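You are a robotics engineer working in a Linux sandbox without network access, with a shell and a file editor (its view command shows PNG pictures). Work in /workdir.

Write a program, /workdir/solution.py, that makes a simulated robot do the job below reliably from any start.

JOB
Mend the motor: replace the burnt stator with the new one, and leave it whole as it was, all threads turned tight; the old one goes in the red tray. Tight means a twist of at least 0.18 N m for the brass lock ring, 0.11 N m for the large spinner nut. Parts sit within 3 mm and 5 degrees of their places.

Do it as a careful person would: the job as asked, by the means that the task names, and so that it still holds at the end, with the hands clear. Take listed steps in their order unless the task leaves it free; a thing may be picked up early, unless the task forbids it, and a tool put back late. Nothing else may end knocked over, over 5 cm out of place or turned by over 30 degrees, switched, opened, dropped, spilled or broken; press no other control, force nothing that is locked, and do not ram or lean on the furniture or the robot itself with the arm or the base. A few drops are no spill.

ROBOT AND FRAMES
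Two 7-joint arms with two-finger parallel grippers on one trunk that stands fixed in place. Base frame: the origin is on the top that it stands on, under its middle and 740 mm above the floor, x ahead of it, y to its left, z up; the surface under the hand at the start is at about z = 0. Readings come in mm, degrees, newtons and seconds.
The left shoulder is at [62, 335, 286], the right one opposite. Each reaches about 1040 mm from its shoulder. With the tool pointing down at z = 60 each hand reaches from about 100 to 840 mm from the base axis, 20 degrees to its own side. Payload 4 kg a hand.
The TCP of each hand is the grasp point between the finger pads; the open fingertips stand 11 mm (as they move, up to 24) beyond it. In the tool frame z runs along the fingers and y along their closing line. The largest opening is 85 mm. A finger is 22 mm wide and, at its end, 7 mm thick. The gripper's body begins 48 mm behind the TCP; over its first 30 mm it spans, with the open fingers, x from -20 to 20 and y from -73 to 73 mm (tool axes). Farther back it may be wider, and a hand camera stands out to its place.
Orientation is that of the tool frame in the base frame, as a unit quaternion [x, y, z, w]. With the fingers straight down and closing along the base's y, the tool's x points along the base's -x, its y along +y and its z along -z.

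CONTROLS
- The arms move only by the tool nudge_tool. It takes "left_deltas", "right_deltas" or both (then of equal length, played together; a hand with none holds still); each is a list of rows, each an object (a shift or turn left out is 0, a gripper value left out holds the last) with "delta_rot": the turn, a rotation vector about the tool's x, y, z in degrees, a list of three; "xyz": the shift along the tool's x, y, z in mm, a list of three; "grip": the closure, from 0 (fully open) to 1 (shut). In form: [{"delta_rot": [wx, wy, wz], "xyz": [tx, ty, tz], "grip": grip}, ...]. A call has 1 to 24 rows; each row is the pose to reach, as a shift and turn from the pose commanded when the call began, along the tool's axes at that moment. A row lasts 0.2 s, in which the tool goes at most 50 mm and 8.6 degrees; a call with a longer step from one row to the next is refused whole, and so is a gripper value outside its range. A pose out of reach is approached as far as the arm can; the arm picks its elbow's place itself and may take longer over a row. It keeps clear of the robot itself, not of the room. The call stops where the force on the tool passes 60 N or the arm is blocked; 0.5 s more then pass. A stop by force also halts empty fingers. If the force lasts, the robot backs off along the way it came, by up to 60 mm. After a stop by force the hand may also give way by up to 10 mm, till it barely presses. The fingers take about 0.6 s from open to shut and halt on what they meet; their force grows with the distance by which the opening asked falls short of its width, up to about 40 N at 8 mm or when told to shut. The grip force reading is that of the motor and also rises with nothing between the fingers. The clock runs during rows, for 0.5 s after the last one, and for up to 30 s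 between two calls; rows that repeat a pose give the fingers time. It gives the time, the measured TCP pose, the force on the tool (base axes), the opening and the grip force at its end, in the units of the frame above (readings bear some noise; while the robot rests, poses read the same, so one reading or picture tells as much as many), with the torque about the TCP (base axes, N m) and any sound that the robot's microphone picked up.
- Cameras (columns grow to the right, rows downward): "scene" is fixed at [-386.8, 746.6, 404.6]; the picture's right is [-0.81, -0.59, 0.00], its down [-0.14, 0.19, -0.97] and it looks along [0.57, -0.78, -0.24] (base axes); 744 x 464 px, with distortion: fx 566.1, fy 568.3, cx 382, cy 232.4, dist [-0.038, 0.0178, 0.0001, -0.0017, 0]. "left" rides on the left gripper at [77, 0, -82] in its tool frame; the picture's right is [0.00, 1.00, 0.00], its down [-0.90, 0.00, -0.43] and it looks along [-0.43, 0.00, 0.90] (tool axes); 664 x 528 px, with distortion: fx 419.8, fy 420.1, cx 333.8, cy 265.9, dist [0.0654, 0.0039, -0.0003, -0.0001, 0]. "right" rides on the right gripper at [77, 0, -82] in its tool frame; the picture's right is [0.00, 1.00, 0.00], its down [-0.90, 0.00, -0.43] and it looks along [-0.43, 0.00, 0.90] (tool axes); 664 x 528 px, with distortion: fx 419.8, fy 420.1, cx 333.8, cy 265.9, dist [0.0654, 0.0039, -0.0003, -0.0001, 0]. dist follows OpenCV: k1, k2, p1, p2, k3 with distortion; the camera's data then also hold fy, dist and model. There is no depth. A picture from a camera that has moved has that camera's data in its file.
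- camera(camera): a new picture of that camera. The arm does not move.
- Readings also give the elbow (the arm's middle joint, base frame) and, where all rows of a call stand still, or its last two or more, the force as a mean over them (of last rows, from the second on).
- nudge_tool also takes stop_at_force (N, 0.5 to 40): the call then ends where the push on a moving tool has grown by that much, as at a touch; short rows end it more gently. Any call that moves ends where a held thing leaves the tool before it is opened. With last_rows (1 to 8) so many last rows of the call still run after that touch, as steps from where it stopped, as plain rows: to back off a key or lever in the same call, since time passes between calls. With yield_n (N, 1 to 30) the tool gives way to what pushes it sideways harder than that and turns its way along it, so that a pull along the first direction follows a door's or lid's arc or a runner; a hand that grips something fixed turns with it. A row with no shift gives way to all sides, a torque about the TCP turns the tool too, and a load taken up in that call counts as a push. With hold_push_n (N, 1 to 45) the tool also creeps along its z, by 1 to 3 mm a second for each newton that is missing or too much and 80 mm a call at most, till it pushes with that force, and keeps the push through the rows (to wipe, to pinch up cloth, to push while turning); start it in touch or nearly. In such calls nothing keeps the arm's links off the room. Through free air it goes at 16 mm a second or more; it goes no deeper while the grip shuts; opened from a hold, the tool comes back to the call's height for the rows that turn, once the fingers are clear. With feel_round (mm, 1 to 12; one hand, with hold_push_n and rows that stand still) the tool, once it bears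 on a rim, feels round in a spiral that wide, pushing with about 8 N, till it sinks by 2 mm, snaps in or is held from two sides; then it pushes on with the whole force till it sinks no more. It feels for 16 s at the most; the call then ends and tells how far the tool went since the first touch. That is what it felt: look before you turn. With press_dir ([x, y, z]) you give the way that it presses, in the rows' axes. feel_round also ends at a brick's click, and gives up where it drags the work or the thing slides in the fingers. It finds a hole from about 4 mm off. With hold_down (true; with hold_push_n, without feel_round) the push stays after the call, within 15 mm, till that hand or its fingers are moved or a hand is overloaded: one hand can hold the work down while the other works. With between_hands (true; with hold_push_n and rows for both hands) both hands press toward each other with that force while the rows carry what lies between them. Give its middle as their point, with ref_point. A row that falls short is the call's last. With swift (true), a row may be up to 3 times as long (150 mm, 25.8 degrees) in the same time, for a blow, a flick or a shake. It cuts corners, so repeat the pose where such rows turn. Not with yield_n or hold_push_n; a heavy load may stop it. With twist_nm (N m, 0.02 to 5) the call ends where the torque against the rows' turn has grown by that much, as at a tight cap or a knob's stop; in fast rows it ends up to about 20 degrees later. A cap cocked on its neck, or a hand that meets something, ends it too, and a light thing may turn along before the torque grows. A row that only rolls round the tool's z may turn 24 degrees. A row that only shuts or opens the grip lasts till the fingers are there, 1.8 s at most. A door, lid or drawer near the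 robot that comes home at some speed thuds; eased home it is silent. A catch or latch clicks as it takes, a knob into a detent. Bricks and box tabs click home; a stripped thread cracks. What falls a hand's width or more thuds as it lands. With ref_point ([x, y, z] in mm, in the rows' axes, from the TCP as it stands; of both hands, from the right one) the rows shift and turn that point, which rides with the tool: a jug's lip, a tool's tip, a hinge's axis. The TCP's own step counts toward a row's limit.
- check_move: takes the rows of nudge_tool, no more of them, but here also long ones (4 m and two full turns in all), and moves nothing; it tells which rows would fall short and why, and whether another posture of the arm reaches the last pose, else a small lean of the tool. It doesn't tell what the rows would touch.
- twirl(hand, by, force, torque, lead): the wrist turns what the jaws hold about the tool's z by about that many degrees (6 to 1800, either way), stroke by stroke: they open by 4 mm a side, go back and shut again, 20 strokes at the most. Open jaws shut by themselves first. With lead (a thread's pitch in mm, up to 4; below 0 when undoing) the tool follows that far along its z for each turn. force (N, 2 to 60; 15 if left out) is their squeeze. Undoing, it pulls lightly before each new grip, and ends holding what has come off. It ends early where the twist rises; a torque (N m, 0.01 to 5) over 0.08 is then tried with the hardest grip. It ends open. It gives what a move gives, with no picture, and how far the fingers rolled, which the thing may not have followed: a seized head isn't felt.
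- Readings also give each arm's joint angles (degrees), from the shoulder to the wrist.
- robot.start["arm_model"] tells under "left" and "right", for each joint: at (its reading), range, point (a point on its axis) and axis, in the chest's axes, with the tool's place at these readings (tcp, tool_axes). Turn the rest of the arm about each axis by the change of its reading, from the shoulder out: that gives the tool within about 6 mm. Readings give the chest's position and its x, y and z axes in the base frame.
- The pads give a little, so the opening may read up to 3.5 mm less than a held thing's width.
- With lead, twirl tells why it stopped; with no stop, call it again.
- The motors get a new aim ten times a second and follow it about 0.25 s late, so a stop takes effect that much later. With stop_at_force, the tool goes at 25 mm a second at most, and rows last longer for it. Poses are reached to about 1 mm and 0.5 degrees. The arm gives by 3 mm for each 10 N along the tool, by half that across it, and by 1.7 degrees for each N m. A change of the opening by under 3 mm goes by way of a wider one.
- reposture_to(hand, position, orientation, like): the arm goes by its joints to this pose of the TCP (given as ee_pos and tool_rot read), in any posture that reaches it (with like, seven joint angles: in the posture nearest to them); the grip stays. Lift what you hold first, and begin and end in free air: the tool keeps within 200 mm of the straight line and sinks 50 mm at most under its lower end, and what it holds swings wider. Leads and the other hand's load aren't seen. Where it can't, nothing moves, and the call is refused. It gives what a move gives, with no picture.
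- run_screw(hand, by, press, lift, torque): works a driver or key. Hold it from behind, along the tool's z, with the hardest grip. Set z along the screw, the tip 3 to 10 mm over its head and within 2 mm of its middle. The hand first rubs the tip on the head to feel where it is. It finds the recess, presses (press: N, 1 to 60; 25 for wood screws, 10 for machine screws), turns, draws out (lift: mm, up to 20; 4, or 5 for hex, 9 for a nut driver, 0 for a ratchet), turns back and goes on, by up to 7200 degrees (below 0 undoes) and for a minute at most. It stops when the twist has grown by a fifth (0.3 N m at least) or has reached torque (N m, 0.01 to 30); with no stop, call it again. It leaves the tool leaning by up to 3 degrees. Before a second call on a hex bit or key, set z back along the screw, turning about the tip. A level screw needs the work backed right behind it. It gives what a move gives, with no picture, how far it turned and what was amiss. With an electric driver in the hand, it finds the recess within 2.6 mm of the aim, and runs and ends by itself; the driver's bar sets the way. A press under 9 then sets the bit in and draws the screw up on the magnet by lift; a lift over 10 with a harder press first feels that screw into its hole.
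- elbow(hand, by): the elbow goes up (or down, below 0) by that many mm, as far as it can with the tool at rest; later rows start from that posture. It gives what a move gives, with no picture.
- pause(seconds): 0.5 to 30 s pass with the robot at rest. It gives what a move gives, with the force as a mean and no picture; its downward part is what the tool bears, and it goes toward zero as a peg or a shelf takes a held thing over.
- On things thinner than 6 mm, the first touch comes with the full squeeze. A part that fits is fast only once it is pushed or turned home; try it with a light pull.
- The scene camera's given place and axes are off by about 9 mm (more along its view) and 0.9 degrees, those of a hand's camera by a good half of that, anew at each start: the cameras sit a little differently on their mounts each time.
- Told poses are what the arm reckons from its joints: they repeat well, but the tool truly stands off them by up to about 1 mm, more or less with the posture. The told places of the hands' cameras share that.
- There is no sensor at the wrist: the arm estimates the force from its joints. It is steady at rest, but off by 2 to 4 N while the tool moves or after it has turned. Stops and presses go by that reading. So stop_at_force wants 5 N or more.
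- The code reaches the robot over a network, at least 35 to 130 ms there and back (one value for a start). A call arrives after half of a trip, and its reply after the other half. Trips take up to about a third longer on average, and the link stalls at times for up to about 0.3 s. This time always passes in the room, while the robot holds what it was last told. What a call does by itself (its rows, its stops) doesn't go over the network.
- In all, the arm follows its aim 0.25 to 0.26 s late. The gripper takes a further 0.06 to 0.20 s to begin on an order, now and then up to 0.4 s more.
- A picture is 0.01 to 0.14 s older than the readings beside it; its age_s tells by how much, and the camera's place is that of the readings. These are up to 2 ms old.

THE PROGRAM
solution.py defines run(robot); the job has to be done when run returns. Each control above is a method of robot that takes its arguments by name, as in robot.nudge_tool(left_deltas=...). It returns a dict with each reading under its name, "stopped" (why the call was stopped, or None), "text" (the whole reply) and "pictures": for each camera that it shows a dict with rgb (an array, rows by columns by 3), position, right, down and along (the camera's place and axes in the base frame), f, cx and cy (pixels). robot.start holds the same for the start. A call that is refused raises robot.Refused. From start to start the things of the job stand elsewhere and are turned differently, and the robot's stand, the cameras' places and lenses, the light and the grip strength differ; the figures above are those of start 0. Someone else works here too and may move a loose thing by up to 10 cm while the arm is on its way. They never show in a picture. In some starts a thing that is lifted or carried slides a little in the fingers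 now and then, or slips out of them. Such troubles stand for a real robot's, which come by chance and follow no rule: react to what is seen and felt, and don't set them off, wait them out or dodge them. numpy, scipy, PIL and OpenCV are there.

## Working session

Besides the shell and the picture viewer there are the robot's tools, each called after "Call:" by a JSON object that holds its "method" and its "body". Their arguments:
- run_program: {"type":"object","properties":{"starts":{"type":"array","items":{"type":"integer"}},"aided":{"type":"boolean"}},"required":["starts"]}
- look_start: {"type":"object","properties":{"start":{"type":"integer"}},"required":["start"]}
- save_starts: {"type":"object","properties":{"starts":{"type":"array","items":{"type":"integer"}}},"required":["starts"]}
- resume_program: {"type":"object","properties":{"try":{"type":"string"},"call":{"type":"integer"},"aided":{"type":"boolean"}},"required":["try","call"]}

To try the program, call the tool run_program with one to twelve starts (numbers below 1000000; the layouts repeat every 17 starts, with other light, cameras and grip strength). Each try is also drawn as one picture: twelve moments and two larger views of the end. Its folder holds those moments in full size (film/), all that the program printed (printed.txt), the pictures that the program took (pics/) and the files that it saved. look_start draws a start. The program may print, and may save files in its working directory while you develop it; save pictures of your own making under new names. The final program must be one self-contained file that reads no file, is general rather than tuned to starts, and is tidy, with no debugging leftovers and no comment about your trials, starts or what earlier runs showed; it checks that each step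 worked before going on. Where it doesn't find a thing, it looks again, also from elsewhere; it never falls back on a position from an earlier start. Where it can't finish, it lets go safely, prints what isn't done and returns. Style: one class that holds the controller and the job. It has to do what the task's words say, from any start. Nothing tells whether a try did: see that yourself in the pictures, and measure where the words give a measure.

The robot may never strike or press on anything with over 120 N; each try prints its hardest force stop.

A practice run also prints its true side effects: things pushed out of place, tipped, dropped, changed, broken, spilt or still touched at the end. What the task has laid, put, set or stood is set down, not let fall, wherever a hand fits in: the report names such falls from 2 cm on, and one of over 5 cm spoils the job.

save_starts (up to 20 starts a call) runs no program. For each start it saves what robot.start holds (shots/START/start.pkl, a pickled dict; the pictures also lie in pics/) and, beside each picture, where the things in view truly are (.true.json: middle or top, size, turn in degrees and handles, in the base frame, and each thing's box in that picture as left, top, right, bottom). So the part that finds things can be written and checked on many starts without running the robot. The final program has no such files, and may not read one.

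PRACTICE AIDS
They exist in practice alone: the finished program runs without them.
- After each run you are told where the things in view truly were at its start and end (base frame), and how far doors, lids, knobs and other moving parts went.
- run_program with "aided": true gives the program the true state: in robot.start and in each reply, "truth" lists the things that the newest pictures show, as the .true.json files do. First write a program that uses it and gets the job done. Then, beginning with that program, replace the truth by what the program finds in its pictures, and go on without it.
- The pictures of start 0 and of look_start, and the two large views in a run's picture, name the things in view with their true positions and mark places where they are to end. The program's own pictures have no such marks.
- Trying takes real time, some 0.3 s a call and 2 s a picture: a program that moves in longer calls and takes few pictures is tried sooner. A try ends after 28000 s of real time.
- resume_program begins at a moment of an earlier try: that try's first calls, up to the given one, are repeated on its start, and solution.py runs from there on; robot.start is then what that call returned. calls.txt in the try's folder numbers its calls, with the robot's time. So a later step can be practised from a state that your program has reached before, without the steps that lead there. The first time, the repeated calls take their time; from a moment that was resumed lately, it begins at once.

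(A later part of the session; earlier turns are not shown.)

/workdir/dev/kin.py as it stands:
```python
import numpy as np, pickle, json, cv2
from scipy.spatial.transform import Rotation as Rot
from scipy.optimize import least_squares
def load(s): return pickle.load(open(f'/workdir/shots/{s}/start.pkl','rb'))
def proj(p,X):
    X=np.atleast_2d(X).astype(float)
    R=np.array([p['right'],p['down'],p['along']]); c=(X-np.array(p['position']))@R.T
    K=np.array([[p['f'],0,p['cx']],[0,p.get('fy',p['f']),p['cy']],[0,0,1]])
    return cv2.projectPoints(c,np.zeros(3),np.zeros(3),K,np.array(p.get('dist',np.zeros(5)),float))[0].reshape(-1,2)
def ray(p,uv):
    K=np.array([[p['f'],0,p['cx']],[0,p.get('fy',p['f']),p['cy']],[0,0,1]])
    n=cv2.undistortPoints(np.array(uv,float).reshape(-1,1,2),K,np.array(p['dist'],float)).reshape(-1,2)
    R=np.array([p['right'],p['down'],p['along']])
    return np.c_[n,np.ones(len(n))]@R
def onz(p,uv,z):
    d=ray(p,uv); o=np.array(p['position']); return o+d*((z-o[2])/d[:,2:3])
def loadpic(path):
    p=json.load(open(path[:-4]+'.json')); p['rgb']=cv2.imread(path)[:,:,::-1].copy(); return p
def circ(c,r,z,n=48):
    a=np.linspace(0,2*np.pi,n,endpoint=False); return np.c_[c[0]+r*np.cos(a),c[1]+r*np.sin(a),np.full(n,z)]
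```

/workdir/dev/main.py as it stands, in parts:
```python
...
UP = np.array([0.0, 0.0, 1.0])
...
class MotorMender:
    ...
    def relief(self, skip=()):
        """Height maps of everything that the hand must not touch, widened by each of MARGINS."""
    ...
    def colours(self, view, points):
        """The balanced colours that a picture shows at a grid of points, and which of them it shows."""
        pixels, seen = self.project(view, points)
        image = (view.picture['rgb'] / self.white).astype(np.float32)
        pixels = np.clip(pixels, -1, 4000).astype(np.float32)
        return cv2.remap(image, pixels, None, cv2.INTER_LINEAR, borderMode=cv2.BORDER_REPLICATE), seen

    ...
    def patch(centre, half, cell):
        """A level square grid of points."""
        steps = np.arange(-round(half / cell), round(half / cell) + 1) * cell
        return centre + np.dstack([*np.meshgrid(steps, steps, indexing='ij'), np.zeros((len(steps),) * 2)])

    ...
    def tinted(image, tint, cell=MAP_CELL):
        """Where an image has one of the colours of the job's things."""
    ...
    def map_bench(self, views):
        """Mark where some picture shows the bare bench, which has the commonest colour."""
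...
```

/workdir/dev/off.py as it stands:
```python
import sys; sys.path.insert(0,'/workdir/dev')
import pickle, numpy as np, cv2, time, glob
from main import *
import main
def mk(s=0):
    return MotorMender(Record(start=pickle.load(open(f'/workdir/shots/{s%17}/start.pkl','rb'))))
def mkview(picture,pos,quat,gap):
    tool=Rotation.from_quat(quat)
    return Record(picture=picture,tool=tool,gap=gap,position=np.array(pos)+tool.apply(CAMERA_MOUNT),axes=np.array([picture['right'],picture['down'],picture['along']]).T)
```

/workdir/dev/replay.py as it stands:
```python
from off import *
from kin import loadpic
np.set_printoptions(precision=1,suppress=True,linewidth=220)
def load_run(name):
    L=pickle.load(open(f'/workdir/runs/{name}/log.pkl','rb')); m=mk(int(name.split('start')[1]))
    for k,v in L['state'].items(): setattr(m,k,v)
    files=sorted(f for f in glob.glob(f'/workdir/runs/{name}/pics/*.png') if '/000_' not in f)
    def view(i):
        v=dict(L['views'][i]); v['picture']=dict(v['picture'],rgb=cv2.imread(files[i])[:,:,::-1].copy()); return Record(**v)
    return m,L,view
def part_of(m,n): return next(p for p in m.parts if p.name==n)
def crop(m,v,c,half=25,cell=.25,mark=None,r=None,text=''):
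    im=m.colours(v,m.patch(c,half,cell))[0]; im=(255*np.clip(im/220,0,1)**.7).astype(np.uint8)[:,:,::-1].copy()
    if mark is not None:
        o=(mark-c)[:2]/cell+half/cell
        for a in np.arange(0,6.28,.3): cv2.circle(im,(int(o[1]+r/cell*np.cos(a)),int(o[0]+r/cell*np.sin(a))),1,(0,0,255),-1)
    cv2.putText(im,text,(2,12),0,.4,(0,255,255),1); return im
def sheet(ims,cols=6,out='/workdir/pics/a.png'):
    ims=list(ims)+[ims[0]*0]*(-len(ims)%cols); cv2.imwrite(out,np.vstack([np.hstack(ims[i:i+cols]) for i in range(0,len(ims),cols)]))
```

View /workdir/pics/a.png

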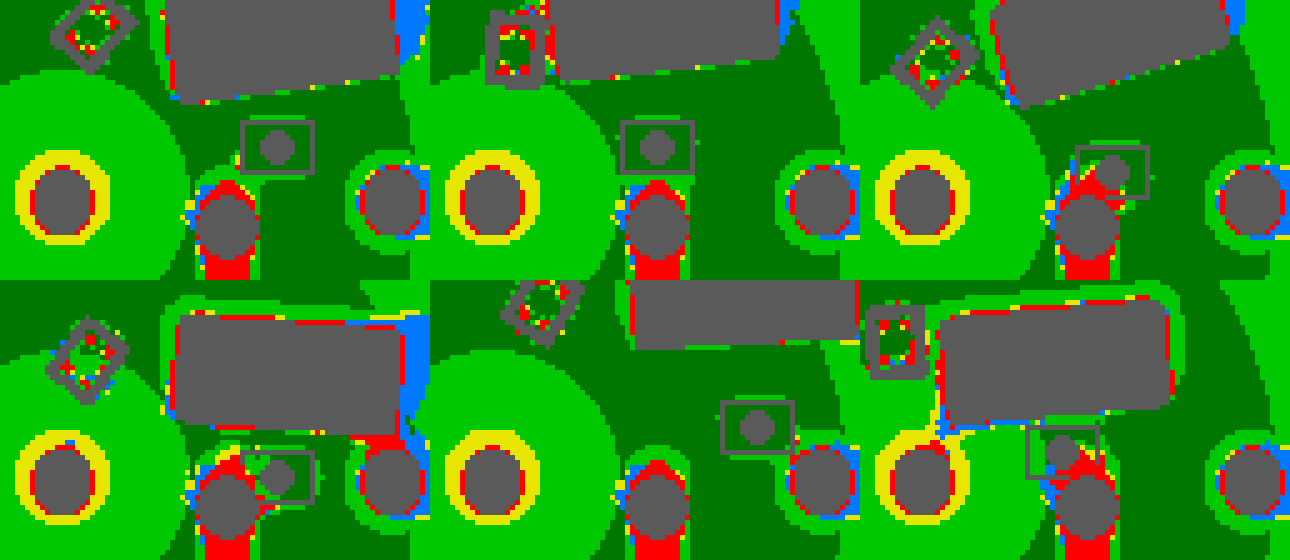

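```bash
cd /workdir/dev; python3 - <<'E'
from replay import *
ims=[]
for n in ('022_start30','021_start13','022_start21'):
    m,L,view=load_run(n); m.map_bench([view(i) for i in range(3)]); b1=m.bare.copy(); m.map_bench([view(i) for i in range(3,7)])
    h=m.relief()[0]; im=np.dstack([np.clip(h,0,255),b1*90+m.bare*70,(h>0)*150]).astype(np.uint8)[50:400,75:500][::-1,::-1]
    ims.append(im)
    print(m.leaflet,m.white*100)
a=np.hstack(ims)
v=view(23); c=m.motor.centre+UP*63
P=m.patch(c,33.5,.3); im,seen=m.colours(v,P); t=m.tinted(im,'pale',.3)
g=lambda x:(255*np.clip(x/255,0,1)**.7).astype(np.uint8)
row=[cv2.resize(g(im)[:,:,::-1],(340,340)),cv2.resize(np.dstack([t*255,t*255,seen*128]).astype(np.uint8),(340,340))]
m,L,view=load_run('022_start30'); row.append(cv2.resize(g(view(1).picture['rgb'])[:,:,::-1],(428,340)))
b=np.hstack(row); b=np.pad(b,((0,0),(0,a.shape[1]-b.shape[1]),(0,0)))
cv2.imwrite('/workdir/pics/a.png',np.vstack([a,b]))
E
cd ..; python3 dev/t6.py 022 | grep -v "'held') err"
```

```text
namespace(centre=array([171.5, -41.5,  -0. ]), yaw=np.float64(-3.9)) [98.1 99.6 98.6]
namespace(centre=array([ 166.5, -112.5,   -0. ]), yaw=np.float64(-3.75)) [70.  72.7 73.9]
namespace(centre=array([ 347.5, -120.5,    0. ]), yaw=np.float64(5.85)) [92.4 90.1 82.1]
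022_start21 23 ('collar', 'post') err 99.0 round 0.61 col 0.19 other 0.46
022_start27 23 ('collar', 'post') err 1.9 round 0.66 col 0.80 other 0.45
022_start27 24 ('lock ring', 'loose') err 1.9 round 0.87 col 1.00 other 0.68
022_start27 25 ('lock ring', 'loose') err 99.0 round 0.29 col 0.89 other 0.06
('burnt stator', 'held') 14 err [0.9  1.73] round [0.33 0.41] col [0.72 0.76] other 0.35 margin 0.11
('burnt stator', 'loose') 15 err [0.64 1.73] round [0.66 0.7 ] col [0.91 0.98] other 0.47 margin 0.26
('burnt stator', 'post') 1 err [1.69 1.69] round [0.56 0.56] col [0.86 0.86] other 0.43 margin 0.13
('collar', 'held') 32 err [1.25 6.35] round [0.22 0.52] col [0.37 0.5 ] other 0.44 margin -0.08
('collar', 'loose') 25 err [0.48 1.52] round [0.84 0.87] col [0.86 0.99] other 0.58 margin 0.29
('collar', 'post') 10 err [ 0.85 99.  ] round [0.59 0.63] col [0.19 0.75] other 0.47 margin 0.15
('lock ring', 'held') 30 err [0.65 1.7 ] round [0.62 0.78] col [0.93 1.  ] other 0.48 margin 0.25
('lock ring', 'loose') 26 err [ 0.68 99.  ] round [0.29 0.88] col [0.89 1.  ] other 0.68 margin 0.19
('lock ring', 'post') 9 err [0.47 1.21] round [0.76 0.79] col [1. 1.] other 0.57 margin 0.23
('new stator', 'held') 22 err [0.54 1.37] round [0.67 0.71] col [0.92 0.97] other 0.35 margin 0.34
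('new stator', 'loose') 23 err [0.82 1.49] round [0.6 0.7] col [0.91 0.96] other 0.48 margin 0.12
('new stator', 'post') 11 err [0.66 1.47] round [0.4  0.45] col [0.81 0.86] other 0.38 margin 0.06
('rotor', 'held') 31 err [0.73 1.83] round [0.35 0.43] col [0.59 0.64] other 0.3 margin 0.1
('rotor', 'loose') 23 err [0.61 1.25] round [0.44 0.54] col [0.67 0.68] other 0.33 margin 0.17
('rotor', 'post') 9 err [0.69 1.4 ] round [0.44 0.56] col [0.67 0.68] other 0.35 margin 0.15
absent collar 11 false 0 [0.43 0.21]
absent lock ring 10 false 0 [0.5 0. ]
absent rotor 9 false 0 [0.21 0.  ]
```

View /workdir/pics/a.png

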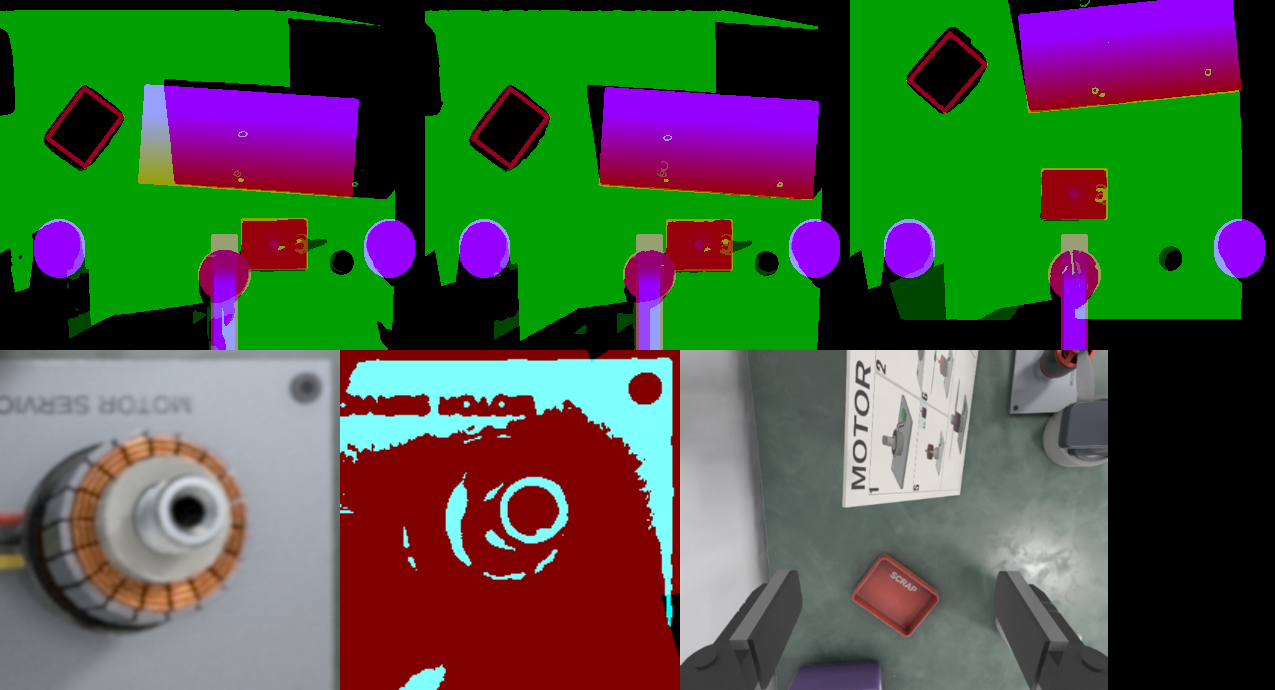

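```bash
cd /workdir && wc -l dev/main.py && sed -n 1,380p dev/main.py
```

```text
1084 dev/main.py
"""Mend the motor: swap the burnt stator for the new one and build the motor up again.

The left hand does the work. The rotor (bell, propeller, washer and spinner nut) comes off
as one piece; then follow the lock ring, the spacer collar and the stator.

Lengths are mm and angles degrees, in the base frame. A pose is (x, y, z, heading, tilt): the
TCP, the direction in which the hand camera stands out, and the lean of the fingers toward it.
"""
from contextlib import suppress
from itertools import product
from types import SimpleNamespace as Record

import cv2
import numpy as np
from scipy import ndimage
from scipy.optimize import least_squares
from scipy.spatial.transform import Rotation

UP = np.array([0.0, 0.0, 1.0])
RAISE = np.array([0.0, 0.0, 1.0, 0.0, 0.0])
ROLL = np.array([0.0, 0.0, 0.0, 1.0, 0.0])

FULL_GAP = 85.0
CAMERA_MOUNT = np.array([77.0, 0.0, -82.0])
WRIST_BEHIND_TCP = 309.0

SCREWS = np.array([[42.0, 57.0, 10.5], [42.0, -57.0, 10.5], [-42.0, -57.0, 10.5], [-42.0, 57.0, 10.5]])
PLATE_TOP = 10.0
POST_TOP = 73.0
THREAD_PITCH = 1.0
THREAD_TURNS = 3
RING_TIGHT = 0.18
NUT_TIGHT = 0.11
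NUT_FLATS = 7.5
BLADE_LENGTH = 100.0
BLADE_LEVEL = 49.0
TRAY_HALF = (65.0, 50.0)
TRAY_FLOOR = 4.0
TRAY_RIM = 28.0
LEAFLET_HALF_WIDTH = 210.0
LEAFLET_DEPTH = 193.0
LEAFLET_TOP = np.array([153.0, 0.0, 265.0])

MAP_CORNER = np.array([-250.0, -550.0])
MAP_CELL = 2.0
MAP_SHAPE = (525, 625)
MARGINS = np.array([2, 4, 6, 10, 14, 20, 28, 36])
CEILING = 480.0
LOOK_HEIGHT = 85.0
CARRY_HEIGHT = 22.0
SURVEY = [(350, 380, 380, -80, 15), (290, 110, 380, -90, 15), (160, -100, 380, -90, 15)]
SECOND_SURVEY = [(300, -200, 380, 0, 15), (140, -100, 380, 60, 15), (300, 60, 380, 0, 15), (380, 330, 380, 60, 15)]


class MotorMender:
    """The controller and the job."""

    def __init__(self, robot):
        self.robot = robot
        self.reply = robot.start
        chest = np.array(robot.start['chest position'])
        self.shoulders = {hand: chest + model['point'][0] * (1 - UP)
                          for hand, model in robot.start['arm_model'].items() if hand in ('left', 'right')}
        self.hand = 'left'
        self.at = None
        self.gap = FULL_GAP
        self.held = self.grasp = self.seen_in_hand = None
        self.heard = ''
        self.mount_error = np.zeros(6)
        self.white = np.ones(3)
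        self.random = np.random.default_rng(0)
        self.cells = np.dstack([*(np.indices(MAP_SHAPE) * MAP_CELL + MAP_CORNER[:, None, None]), np.zeros(MAP_SHAPE)])
        self.bare = np.zeros(MAP_SHAPE, bool)
        self.motor = self.leaflet = self.tray = None
        self.first_yaw = self.rotor_grip = None
        self.rotor = self.part('rotor', 24.5, 82, seat=37, grip=24, face=40, edges=(24.5,), tint='red', band=(20, 24))
        self.ring = self.part('lock ring', 13, 9, seat=63, grip=1, face=9, edges=(7.2, 13), tint='brass', band=(8, 12))
        self.collar = self.part('collar', 12.5, 6, seat=57, grip=1, face=6, edges=(7.5, 12.5), tint='pale', band=(8, 12))
        self.burnt = self.part('burnt stator', 20, 18, seat=39, grip=2, face=18, edges=(7, 10.5, 19), tint='dark', band=(11, 18))
        self.fresh = self.part('new stator', 20, 18, seat=39, grip=2, face=18, edges=(7, 10.5, 17.7), tint='copper', band=(11, 17))
        self.parts = [self.rotor, self.ring, self.collar, self.burnt, self.fresh]

    @staticmethod
    def part(name, radius, height, **looks):
        """A round part. Heights count from its foot: grip for the fingertips, face for the face
        that is seen, with its round edges and its coloured band. seat is the foot's level on the post."""
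        return Record(name=name, radius=radius, height=height, foot=None, mounted=False, yaw=0.0, fittings=0, **looks)

    # ---------------------------------------------------------------- geometry

    @staticmethod
    def frame(pose):
        """The tool's orientation at one pose or at many."""
        pose = np.asarray(pose, float)
        return Rotation.from_euler('ZY', pose[..., 3:5] + [-180, 180], degrees=True)

    @staticmethod
    def turned(points, yaw):
        """Points turned about the vertical."""
        x, y, z = np.moveaxis(np.asarray(points, float), -1, 0)
        c, s = np.cos(np.radians(yaw)), np.sin(np.radians(yaw))
        return np.stack(np.broadcast_arrays(c * x - s * y, s * x + c * y, z), -1)

    @staticmethod
    def wrapped(angle, period=360):
        return (angle + period / 2) % period - period / 2

    @staticmethod
    def span(vectors):
        """Horizontal length."""
        return np.hypot(vectors[..., 0], vectors[..., 1])

    @staticmethod
    def fingertip(gap):
        """How far the fingertips stand beyond the TCP at this opening."""
        return np.sqrt(57.15 ** 2 - (gap / 2 - 5.6) ** 2) - 32.9

    def bearing(self, point):
        """The direction of a point from the working arm's shoulder."""
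        away = np.asarray(point)[..., :3] - self.shoulders[self.hand]
        return np.degrees(np.arctan2(away[..., 1], away[..., 0]))

    def local(self, thing, points):
        return self.turned(points - thing.centre, -thing.yaw)

    def over(self, thing, points, half):
        """Whether points lie over a rectangle round a thing's centre."""
        return (np.abs(self.local(thing, points)[..., :2]) < half).all(-1)

    def grounded(self, point):
        """The place under a point where a loose part would rest."""
        level = 0.0
        if self.over(self.motor, point, (50, 65)):
            level = PLATE_TOP
        elif self.tray and self.over(self.tray, point, TRAY_HALF):
            level = TRAY_FLOOR
        return np.array([point[0], point[1], level])

    # ---------------------------------------------------------------- arm control

    def reading(self, name):
        return np.array(self.reply[f'{self.hand}_{name}'], float)

    def measured(self):
        """The pose that the arm reports, with its heading counted from the arm's own direction."""
        position = self.reading('ee_pos')
        axes = Rotation.from_quat(self.reading('tool_rot')).as_matrix()
        heading = np.degrees(np.arctan2(axes[0, 1], -axes[1, 1]))
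        near = self.bearing(position) if self.at is None else self.at[3]
        return np.r_[position, near + self.wrapped(heading - near), np.degrees(np.arctan2(axes[2, 0], -axes[2, 2]))]

    def sync(self):
        """Take the measured pose as the one that the next rows count from."""
        self.at = self.measured()
        self.axes = Rotation.from_quat(self.reading('tool_rot'))

    def nudge(self, poses, **options):
        """Play one row for each pose; tell whether all were reached."""
        back = self.axes.inv()
        rows = [{'xyz': back.apply(pose[:3] - self.at[:3]).tolist(),
                 'delta_rot': (back * self.frame(pose)).as_rotvec(degrees=True).tolist(),
                 'grip': float(1 - self.gap / FULL_GAP)} for pose in poses]
        self.reply = self.robot.nudge_tool(**{f'{self.hand}_deltas': rows}, **options)
        self.heard += ''.join(line for line in self.reply['text'].splitlines() if line.startswith('heard'))
        if self.reply['stopped'] and 'stop_at_force' in options:
            self.at = np.r_[poses[-1][:2], self.reading('ee_pos')[2], poses[-1][3:]]
            return False
        if self.reply['stopped'] or 'out of reach' in self.reply['text']:
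            self.at = poses[len(poses) // 2]
            self.sync()
            return False
        self.at, self.axes = np.array(poses[-1]), self.frame(poses[-1])
        return True

    def move(self, path, step=25.0, swing=7.0, **options):
        """Go to a pose, or through several, in rows of at most step mm and swing degrees."""
        path = np.vstack([self.at, path])
        legs = np.diff(path, axis=0)
        rows = np.maximum(np.linalg.norm(legs[:, :3], axis=1) / step, np.linalg.norm(legs[:, 3:], axis=1) / swing)
        rows = np.r_[0, np.cumsum(rows + 1e-6)]
        marks = np.r_[np.linspace(0, rows[-1], int(rows[-1]) + 2)[1:], rows[-1]]
        poses = np.stack([np.interp(marks, rows, column) for column in path.T], 1)
        return all(self.nudge(chunk, **options) for chunk in np.array_split(poses, (len(poses) + 23) // 24))

    def trim(self):
        """In free air, draw the pose that the rows count from a little toward the measured one."""
        error = (self.axes.inv() * Rotation.from_quat(self.reading('tool_rot'))).as_rotvec()
        self.axes = self.axes * Rotation.from_rotvec(0.3 * error)
        self.at = self.at + 0.3 * (self.measured() - self.at)

    def set_gap(self, gap):
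        if gap != self.gap:
            self.gap = gap
            self.nudge([self.at])

    def feel(self, level, force):
        """Go straight up or down toward a level until something really resists; tell whether it was reached."""
        goal = self.at + RAISE * (level - self.at[2])
        while True:
            before = self.at[2]
            if self.move(goal, step=2.5, stop_at_force=force):
                return True
            if abs(self.at[2] - level) > abs(before - level) - 1:
                return False

    def reposture(self, hand, pose):
        """Draw a hand up and back, then bring its arm to a pose with the elbow upright."""
        self.hand, self.at, self.gap = hand, None, FULL_GAP
        self.sync()
        self.move(self.at + RAISE * max(0, pose[2] - self.at[2]))
        self.move(np.r_[min(self.at[0], 380), self.at[1:]])
        turn = self.bearing(pose)
        self.reply = self.robot.reposture_to(
            hand=hand, position=[float(value) for value in pose[:3]], orientation=self.frame(pose).as_quat().tolist(),
            like=[float(-turn), 5.0, 0.0, 85.0, 0.0, 90.0, float(turn - pose[3])])
        self.at = None
        self.sync()
        if np.linalg.norm(self.at[:3] - pose[:3]) > 20:
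            raise RuntimeError(f'the {hand} arm did not reach its starting posture')

    # ---------------------------------------------------------------- keeping clear

    def relief(self, skip=()):
        """Height maps of everything that the hand must not touch, widened by each of MARGINS."""
        cells, tall = self.cells, 2000.0
        x, y = cells[..., 0], cells[..., 1]
        shapes = [(self.span(cells) < 51, 76.0),
                  ((np.abs(y) < 20) & (x < 15), 110 + (15 - x) * 4)]
        if 'bracket' not in skip:
            shapes.append(((np.abs(y) < 25) & (x < 80), 113.0))
        for shoulder, back in product(self.shoulders.values(), (0, 16)):
            shapes.append((self.span(cells - shoulder + [back, 0, 0]) < 49, tall))
        if self.leaflet:
            deep, wide, _ = np.moveaxis(self.local(self.leaflet, cells), -1, 0)
            shapes.append(((np.abs(wide) < LEAFLET_HALF_WIDTH + 3) & (deep > -2) & (deep < LEAFLET_DEPTH),
                           np.minimum(deep / LEAFLET_TOP[0], 1) * LEAFLET_TOP[2] + 8))
        if self.tray:
            walls = self.over(self.tray, cells, TRAY_HALF) & ~self.over(self.tray, cells, np.subtract(TRAY_HALF, 6))
            shapes.append((walls, TRAY_RIM + 2))
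        if self.motor:
            shapes.append((self.over(self.motor, cells, (50, 65)), PLATE_TOP))
            if 'post' not in skip:
                away = self.span(cells - self.motor.centre)
                shapes += [(away < 25, 22.0), (away < 8, POST_TOP)]
        for part in self.parts:
            if part.foot is None or part is self.held or part.name in skip or (part.mounted and 'post' in skip):
                continue
            shapes.append((self.span(cells - part.foot) < part.radius, part.foot[2] + part.height))
            if part is self.rotor:
                blades = self.over(Record(centre=part.foot, yaw=part.yaw), cells, (BLADE_LENGTH + 2, 12))
                shapes.append((blades, part.foot[2] + BLADE_LEVEL + 6))
        height = np.zeros(MAP_SHAPE, np.float32)
        for inside, top in shapes:
            np.maximum(height, top, out=height, where=inside, casting='unsafe')
        maps = []
        for more in np.diff(MARGINS, prepend=0):
            size = 2 * int(more / MAP_CELL) + 1
            height = cv2.dilate(height, cv2.getStructuringElement(cv2.MORPH_ELLIPSE, (size, size)))
            maps.append(height)
        return np.stack(maps)

    def hand_points(self, gap):
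        """Points on the underside of the gripper and its camera, in the tool frame."""
        tip, half = self.fingertip(gap), gap / 2
        finger = [(11, half, tip), (11, half + 8, tip), (12, half + 15, tip - 18), (13, half + 23, tip - 32),
                  (20, half + 8, tip - 38), (14, half + 31, tip - 44), (16, max(half + 31, 64), -58)]
        points = [(x * wide, side * y, z) for (wide, y, z), x, side in product(finger, (-1, 0, 1), (-1, 1))]
        points += [(x, y, -62) for x, y in product(range(-30, 31, 15), range(-42, 43, 14))]
        points += [(x, y, -68) for x, y in product(range(48, 105, 14), range(-24, 25, 12))]
        points += [(x, y, -145) for x, y in product((30, 55, 80), (-47, 47))]
        return np.vstack([points, *(self.turned([radius, 0, z], np.arange(0, 360, 20))
                                    for radius, z in ((40, -84), (47, -135)))])

    def load_points(self):
        """Points on the underside of the held part, in the tool frame."""
        part = self.held
        points = [np.zeros((1, 3)), self.turned([part.radius, 0, 0], np.arange(0, 360, 30)),
                  self.turned([part.radius / 2, 0, 0], np.arange(0, 360, 60))]
        if part is self.rotor:
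            blades = list(product(np.linspace(-BLADE_LENGTH, BLADE_LENGTH, 21), (-8, 8), [BLADE_LEVEL - 5]))
            points.append(self.turned(blades, part.yaw))
        return self.frame(self.grasp).inv().apply(np.vstack(points) + part.foot + UP - self.grasp[:3])

    def body(self, gap=None):
        """The hand as it is, or opened to a gap, with what it holds."""
        if self.held is None:
            return self.hand_points(gap or self.gap)
        return np.vstack([self.hand_points(gap or 2 * self.held.radius), self.load_points()])

    def lowest(self, poses, body, maps, levels):
        """For each pose, the lowest TCP height at which the body clears the map of the given level."""
        points = body.astype(np.float32) @ self.frame(poses).as_matrix().astype(np.float32).transpose(0, 2, 1)
        i, j = (np.clip((points[..., k] + (poses[:, k, None] - MAP_CORNER[k])) / MAP_CELL + 0.5,
                        0, MAP_SHAPE[k] - 1).astype(int) for k in (0, 1))
        return (maps[np.reshape(levels, (-1, 1)), i, j] - points[..., 2]).max(1)

    def reachable(self, poses):
        """Whether the elbow and the wrist's roll stay within their ranges at these poses."""
        wrist = poses[:, :3] - self.frame(poses).apply(UP) * WRIST_BEHIND_TCP
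        arm = wrist - self.shoulders[self.hand]
        stretch = np.linalg.norm(arm, axis=1)
        return (stretch > 258) & (stretch < 710) & (self.span(arm) > 170) & (np.abs(poses[:, 3] - self.bearing(wrist)) < 155)

    def slack(self, poses, body, skip=()):
        """The widest of MARGINS that the body keeps at each pose; 0 where it touches or can't get there."""
        maps = self.relief(skip)
        slack = np.zeros(len(poses))
        free = np.flatnonzero(self.reachable(poses))
        for level, margin in enumerate(MARGINS):
            if len(free):
                free = free[self.lowest(poses[free], body, maps, level) <= poses[free, 2]]
                slack[free] = margin
        return slack

    def best_pose(self, poses, body, purpose, skip=(), enough=14, cost=0.0):
        """Of these poses, a roomy and upright one that is near the present heading."""
        slack = self.slack(poses, body, skip)
        if not slack.any():
            raise RuntimeError(f'there is no room to {purpose}')
        cost = (cost + 0.3 * np.abs(poses[:, 4]) + 0.004 * np.abs(poses[:, 3] - self.at[3])
                + 0.005 * np.abs(poses[:, 3] - self.bearing(poses)) - np.minimum(slack, enough))
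        return poses[np.argmin(np.where(slack > 0, cost, np.inf))]

    def route(self, goal):
        """A short, low and free path from here to a pose."""
        maps, body, start = self.relief(), self.body(), self.at

        def paths(bends, count):
            along = np.linspace(0, 1, count)[:, None]
            along = along - 0.1 * np.sin(2 * np.pi * along)
            poses = start + (goal - start) * along + np.sin(np.pi * along * [1, 2]) @ bends
            lengths = np.linalg.norm(np.diff(poses, axis=1)[..., [0, 1, 3, 4]], axis=2)
            gone = np.pad(np.cumsum(lengths, 1), ((0, 0), (1, 0)))
            margin = np.minimum(2 + 0.25 * np.minimum(gone, gone[:, -1:] - gone), 14)
            levels = np.searchsorted(MARGINS, margin, 'right') - 1
            floor = self.lowest(poses.reshape(-1, 5), body, maps, levels).reshape(margin.shape)
            squeeze = np.zeros(margin.shape)
            while (narrow := (floor > CEILING) & (levels > 0)).any():
                levels[narrow] -= 1
                squeeze[narrow] += 1
                floor[narrow] = self.lowest(poses[narrow], body, maps, levels[narrow])
            floor = np.maximum(floor + 0.7 * margin, min(start[2], goal[2]) if self.held else poses[..., 2])
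            floor[:, [0, -1]] = np.maximum(floor[:, [0, -1]], [start[2], goal[2]])
            blocked = floor > CEILING
            floor = np.minimum(np.maximum.accumulate(floor, 1), np.maximum.accumulate(floor[:, ::-1], 1)[:, ::-1])
            poses[..., 2] = np.minimum(floor[:, None] - 1.5 * np.abs(gone[:, None] - gone[..., None]), CEILING).max(2)
            blocked[:, 1:-1] |= ~self.reachable(poses.reshape(-1, 5)).reshape(margin.shape)[:, 1:-1]
            effort = 1 + poses[..., 2] / 150 + squeeze ** 2
            return poses, (lengths * effort[:, 1:]).sum(1) + 3 * floor.max(1) + 2000 * blocked.sum(1)

        best = np.zeros((2, 5))
        for count in (28, 56, 84):
            for spread in (1.0, 0.5, 0.2):
                bends = best + self.random.normal(size=(100, 2, 5)) * [[120, 120, 0, 50, 4], [50, 50, 0, 25, 4]] * spread
                bends[..., 4] *= bool(abs(start[4]) + abs(goal[4]) > 2)
                bends[0] = best
                best = bends[np.argmin(paths(bends, count)[1])]
            path = paths(best[None], 200)[0][0]
            if path[:, 2].max() < CEILING:
                return np.vstack([path, goal])
        raise RuntimeError('there is no free way for the hand')

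    def raise_elbow(self):
        """Stand the elbow up again if it has swung far out to one side."""
        side = self.turned(self.reading('elbow') - self.shoulders[self.hand], -self.bearing(self.at))[1]
        if abs(side) > 140:
            self.reply = self.robot.elbow(hand=self.hand, by=300)

    def travel(self, goal):
        """Bring the hand to a pose in free air; tell whether it got there with its load."""
        goal, loaded = np.array(goal, float), self.held is not None
        for _ in range(3):
            distance = np.linalg.norm((goal - self.at) * (1 - RAISE))
            for leg in np.array_split(self.route(goal), int(distance / 220) + 1) if distance > 4 else [goal]:
                arrived = self.move(leg, step=18 if loaded else 28)
                if loaded and not self.holding():
                    return False
                if not arrived:
                    break
                self.raise_elbow()
```

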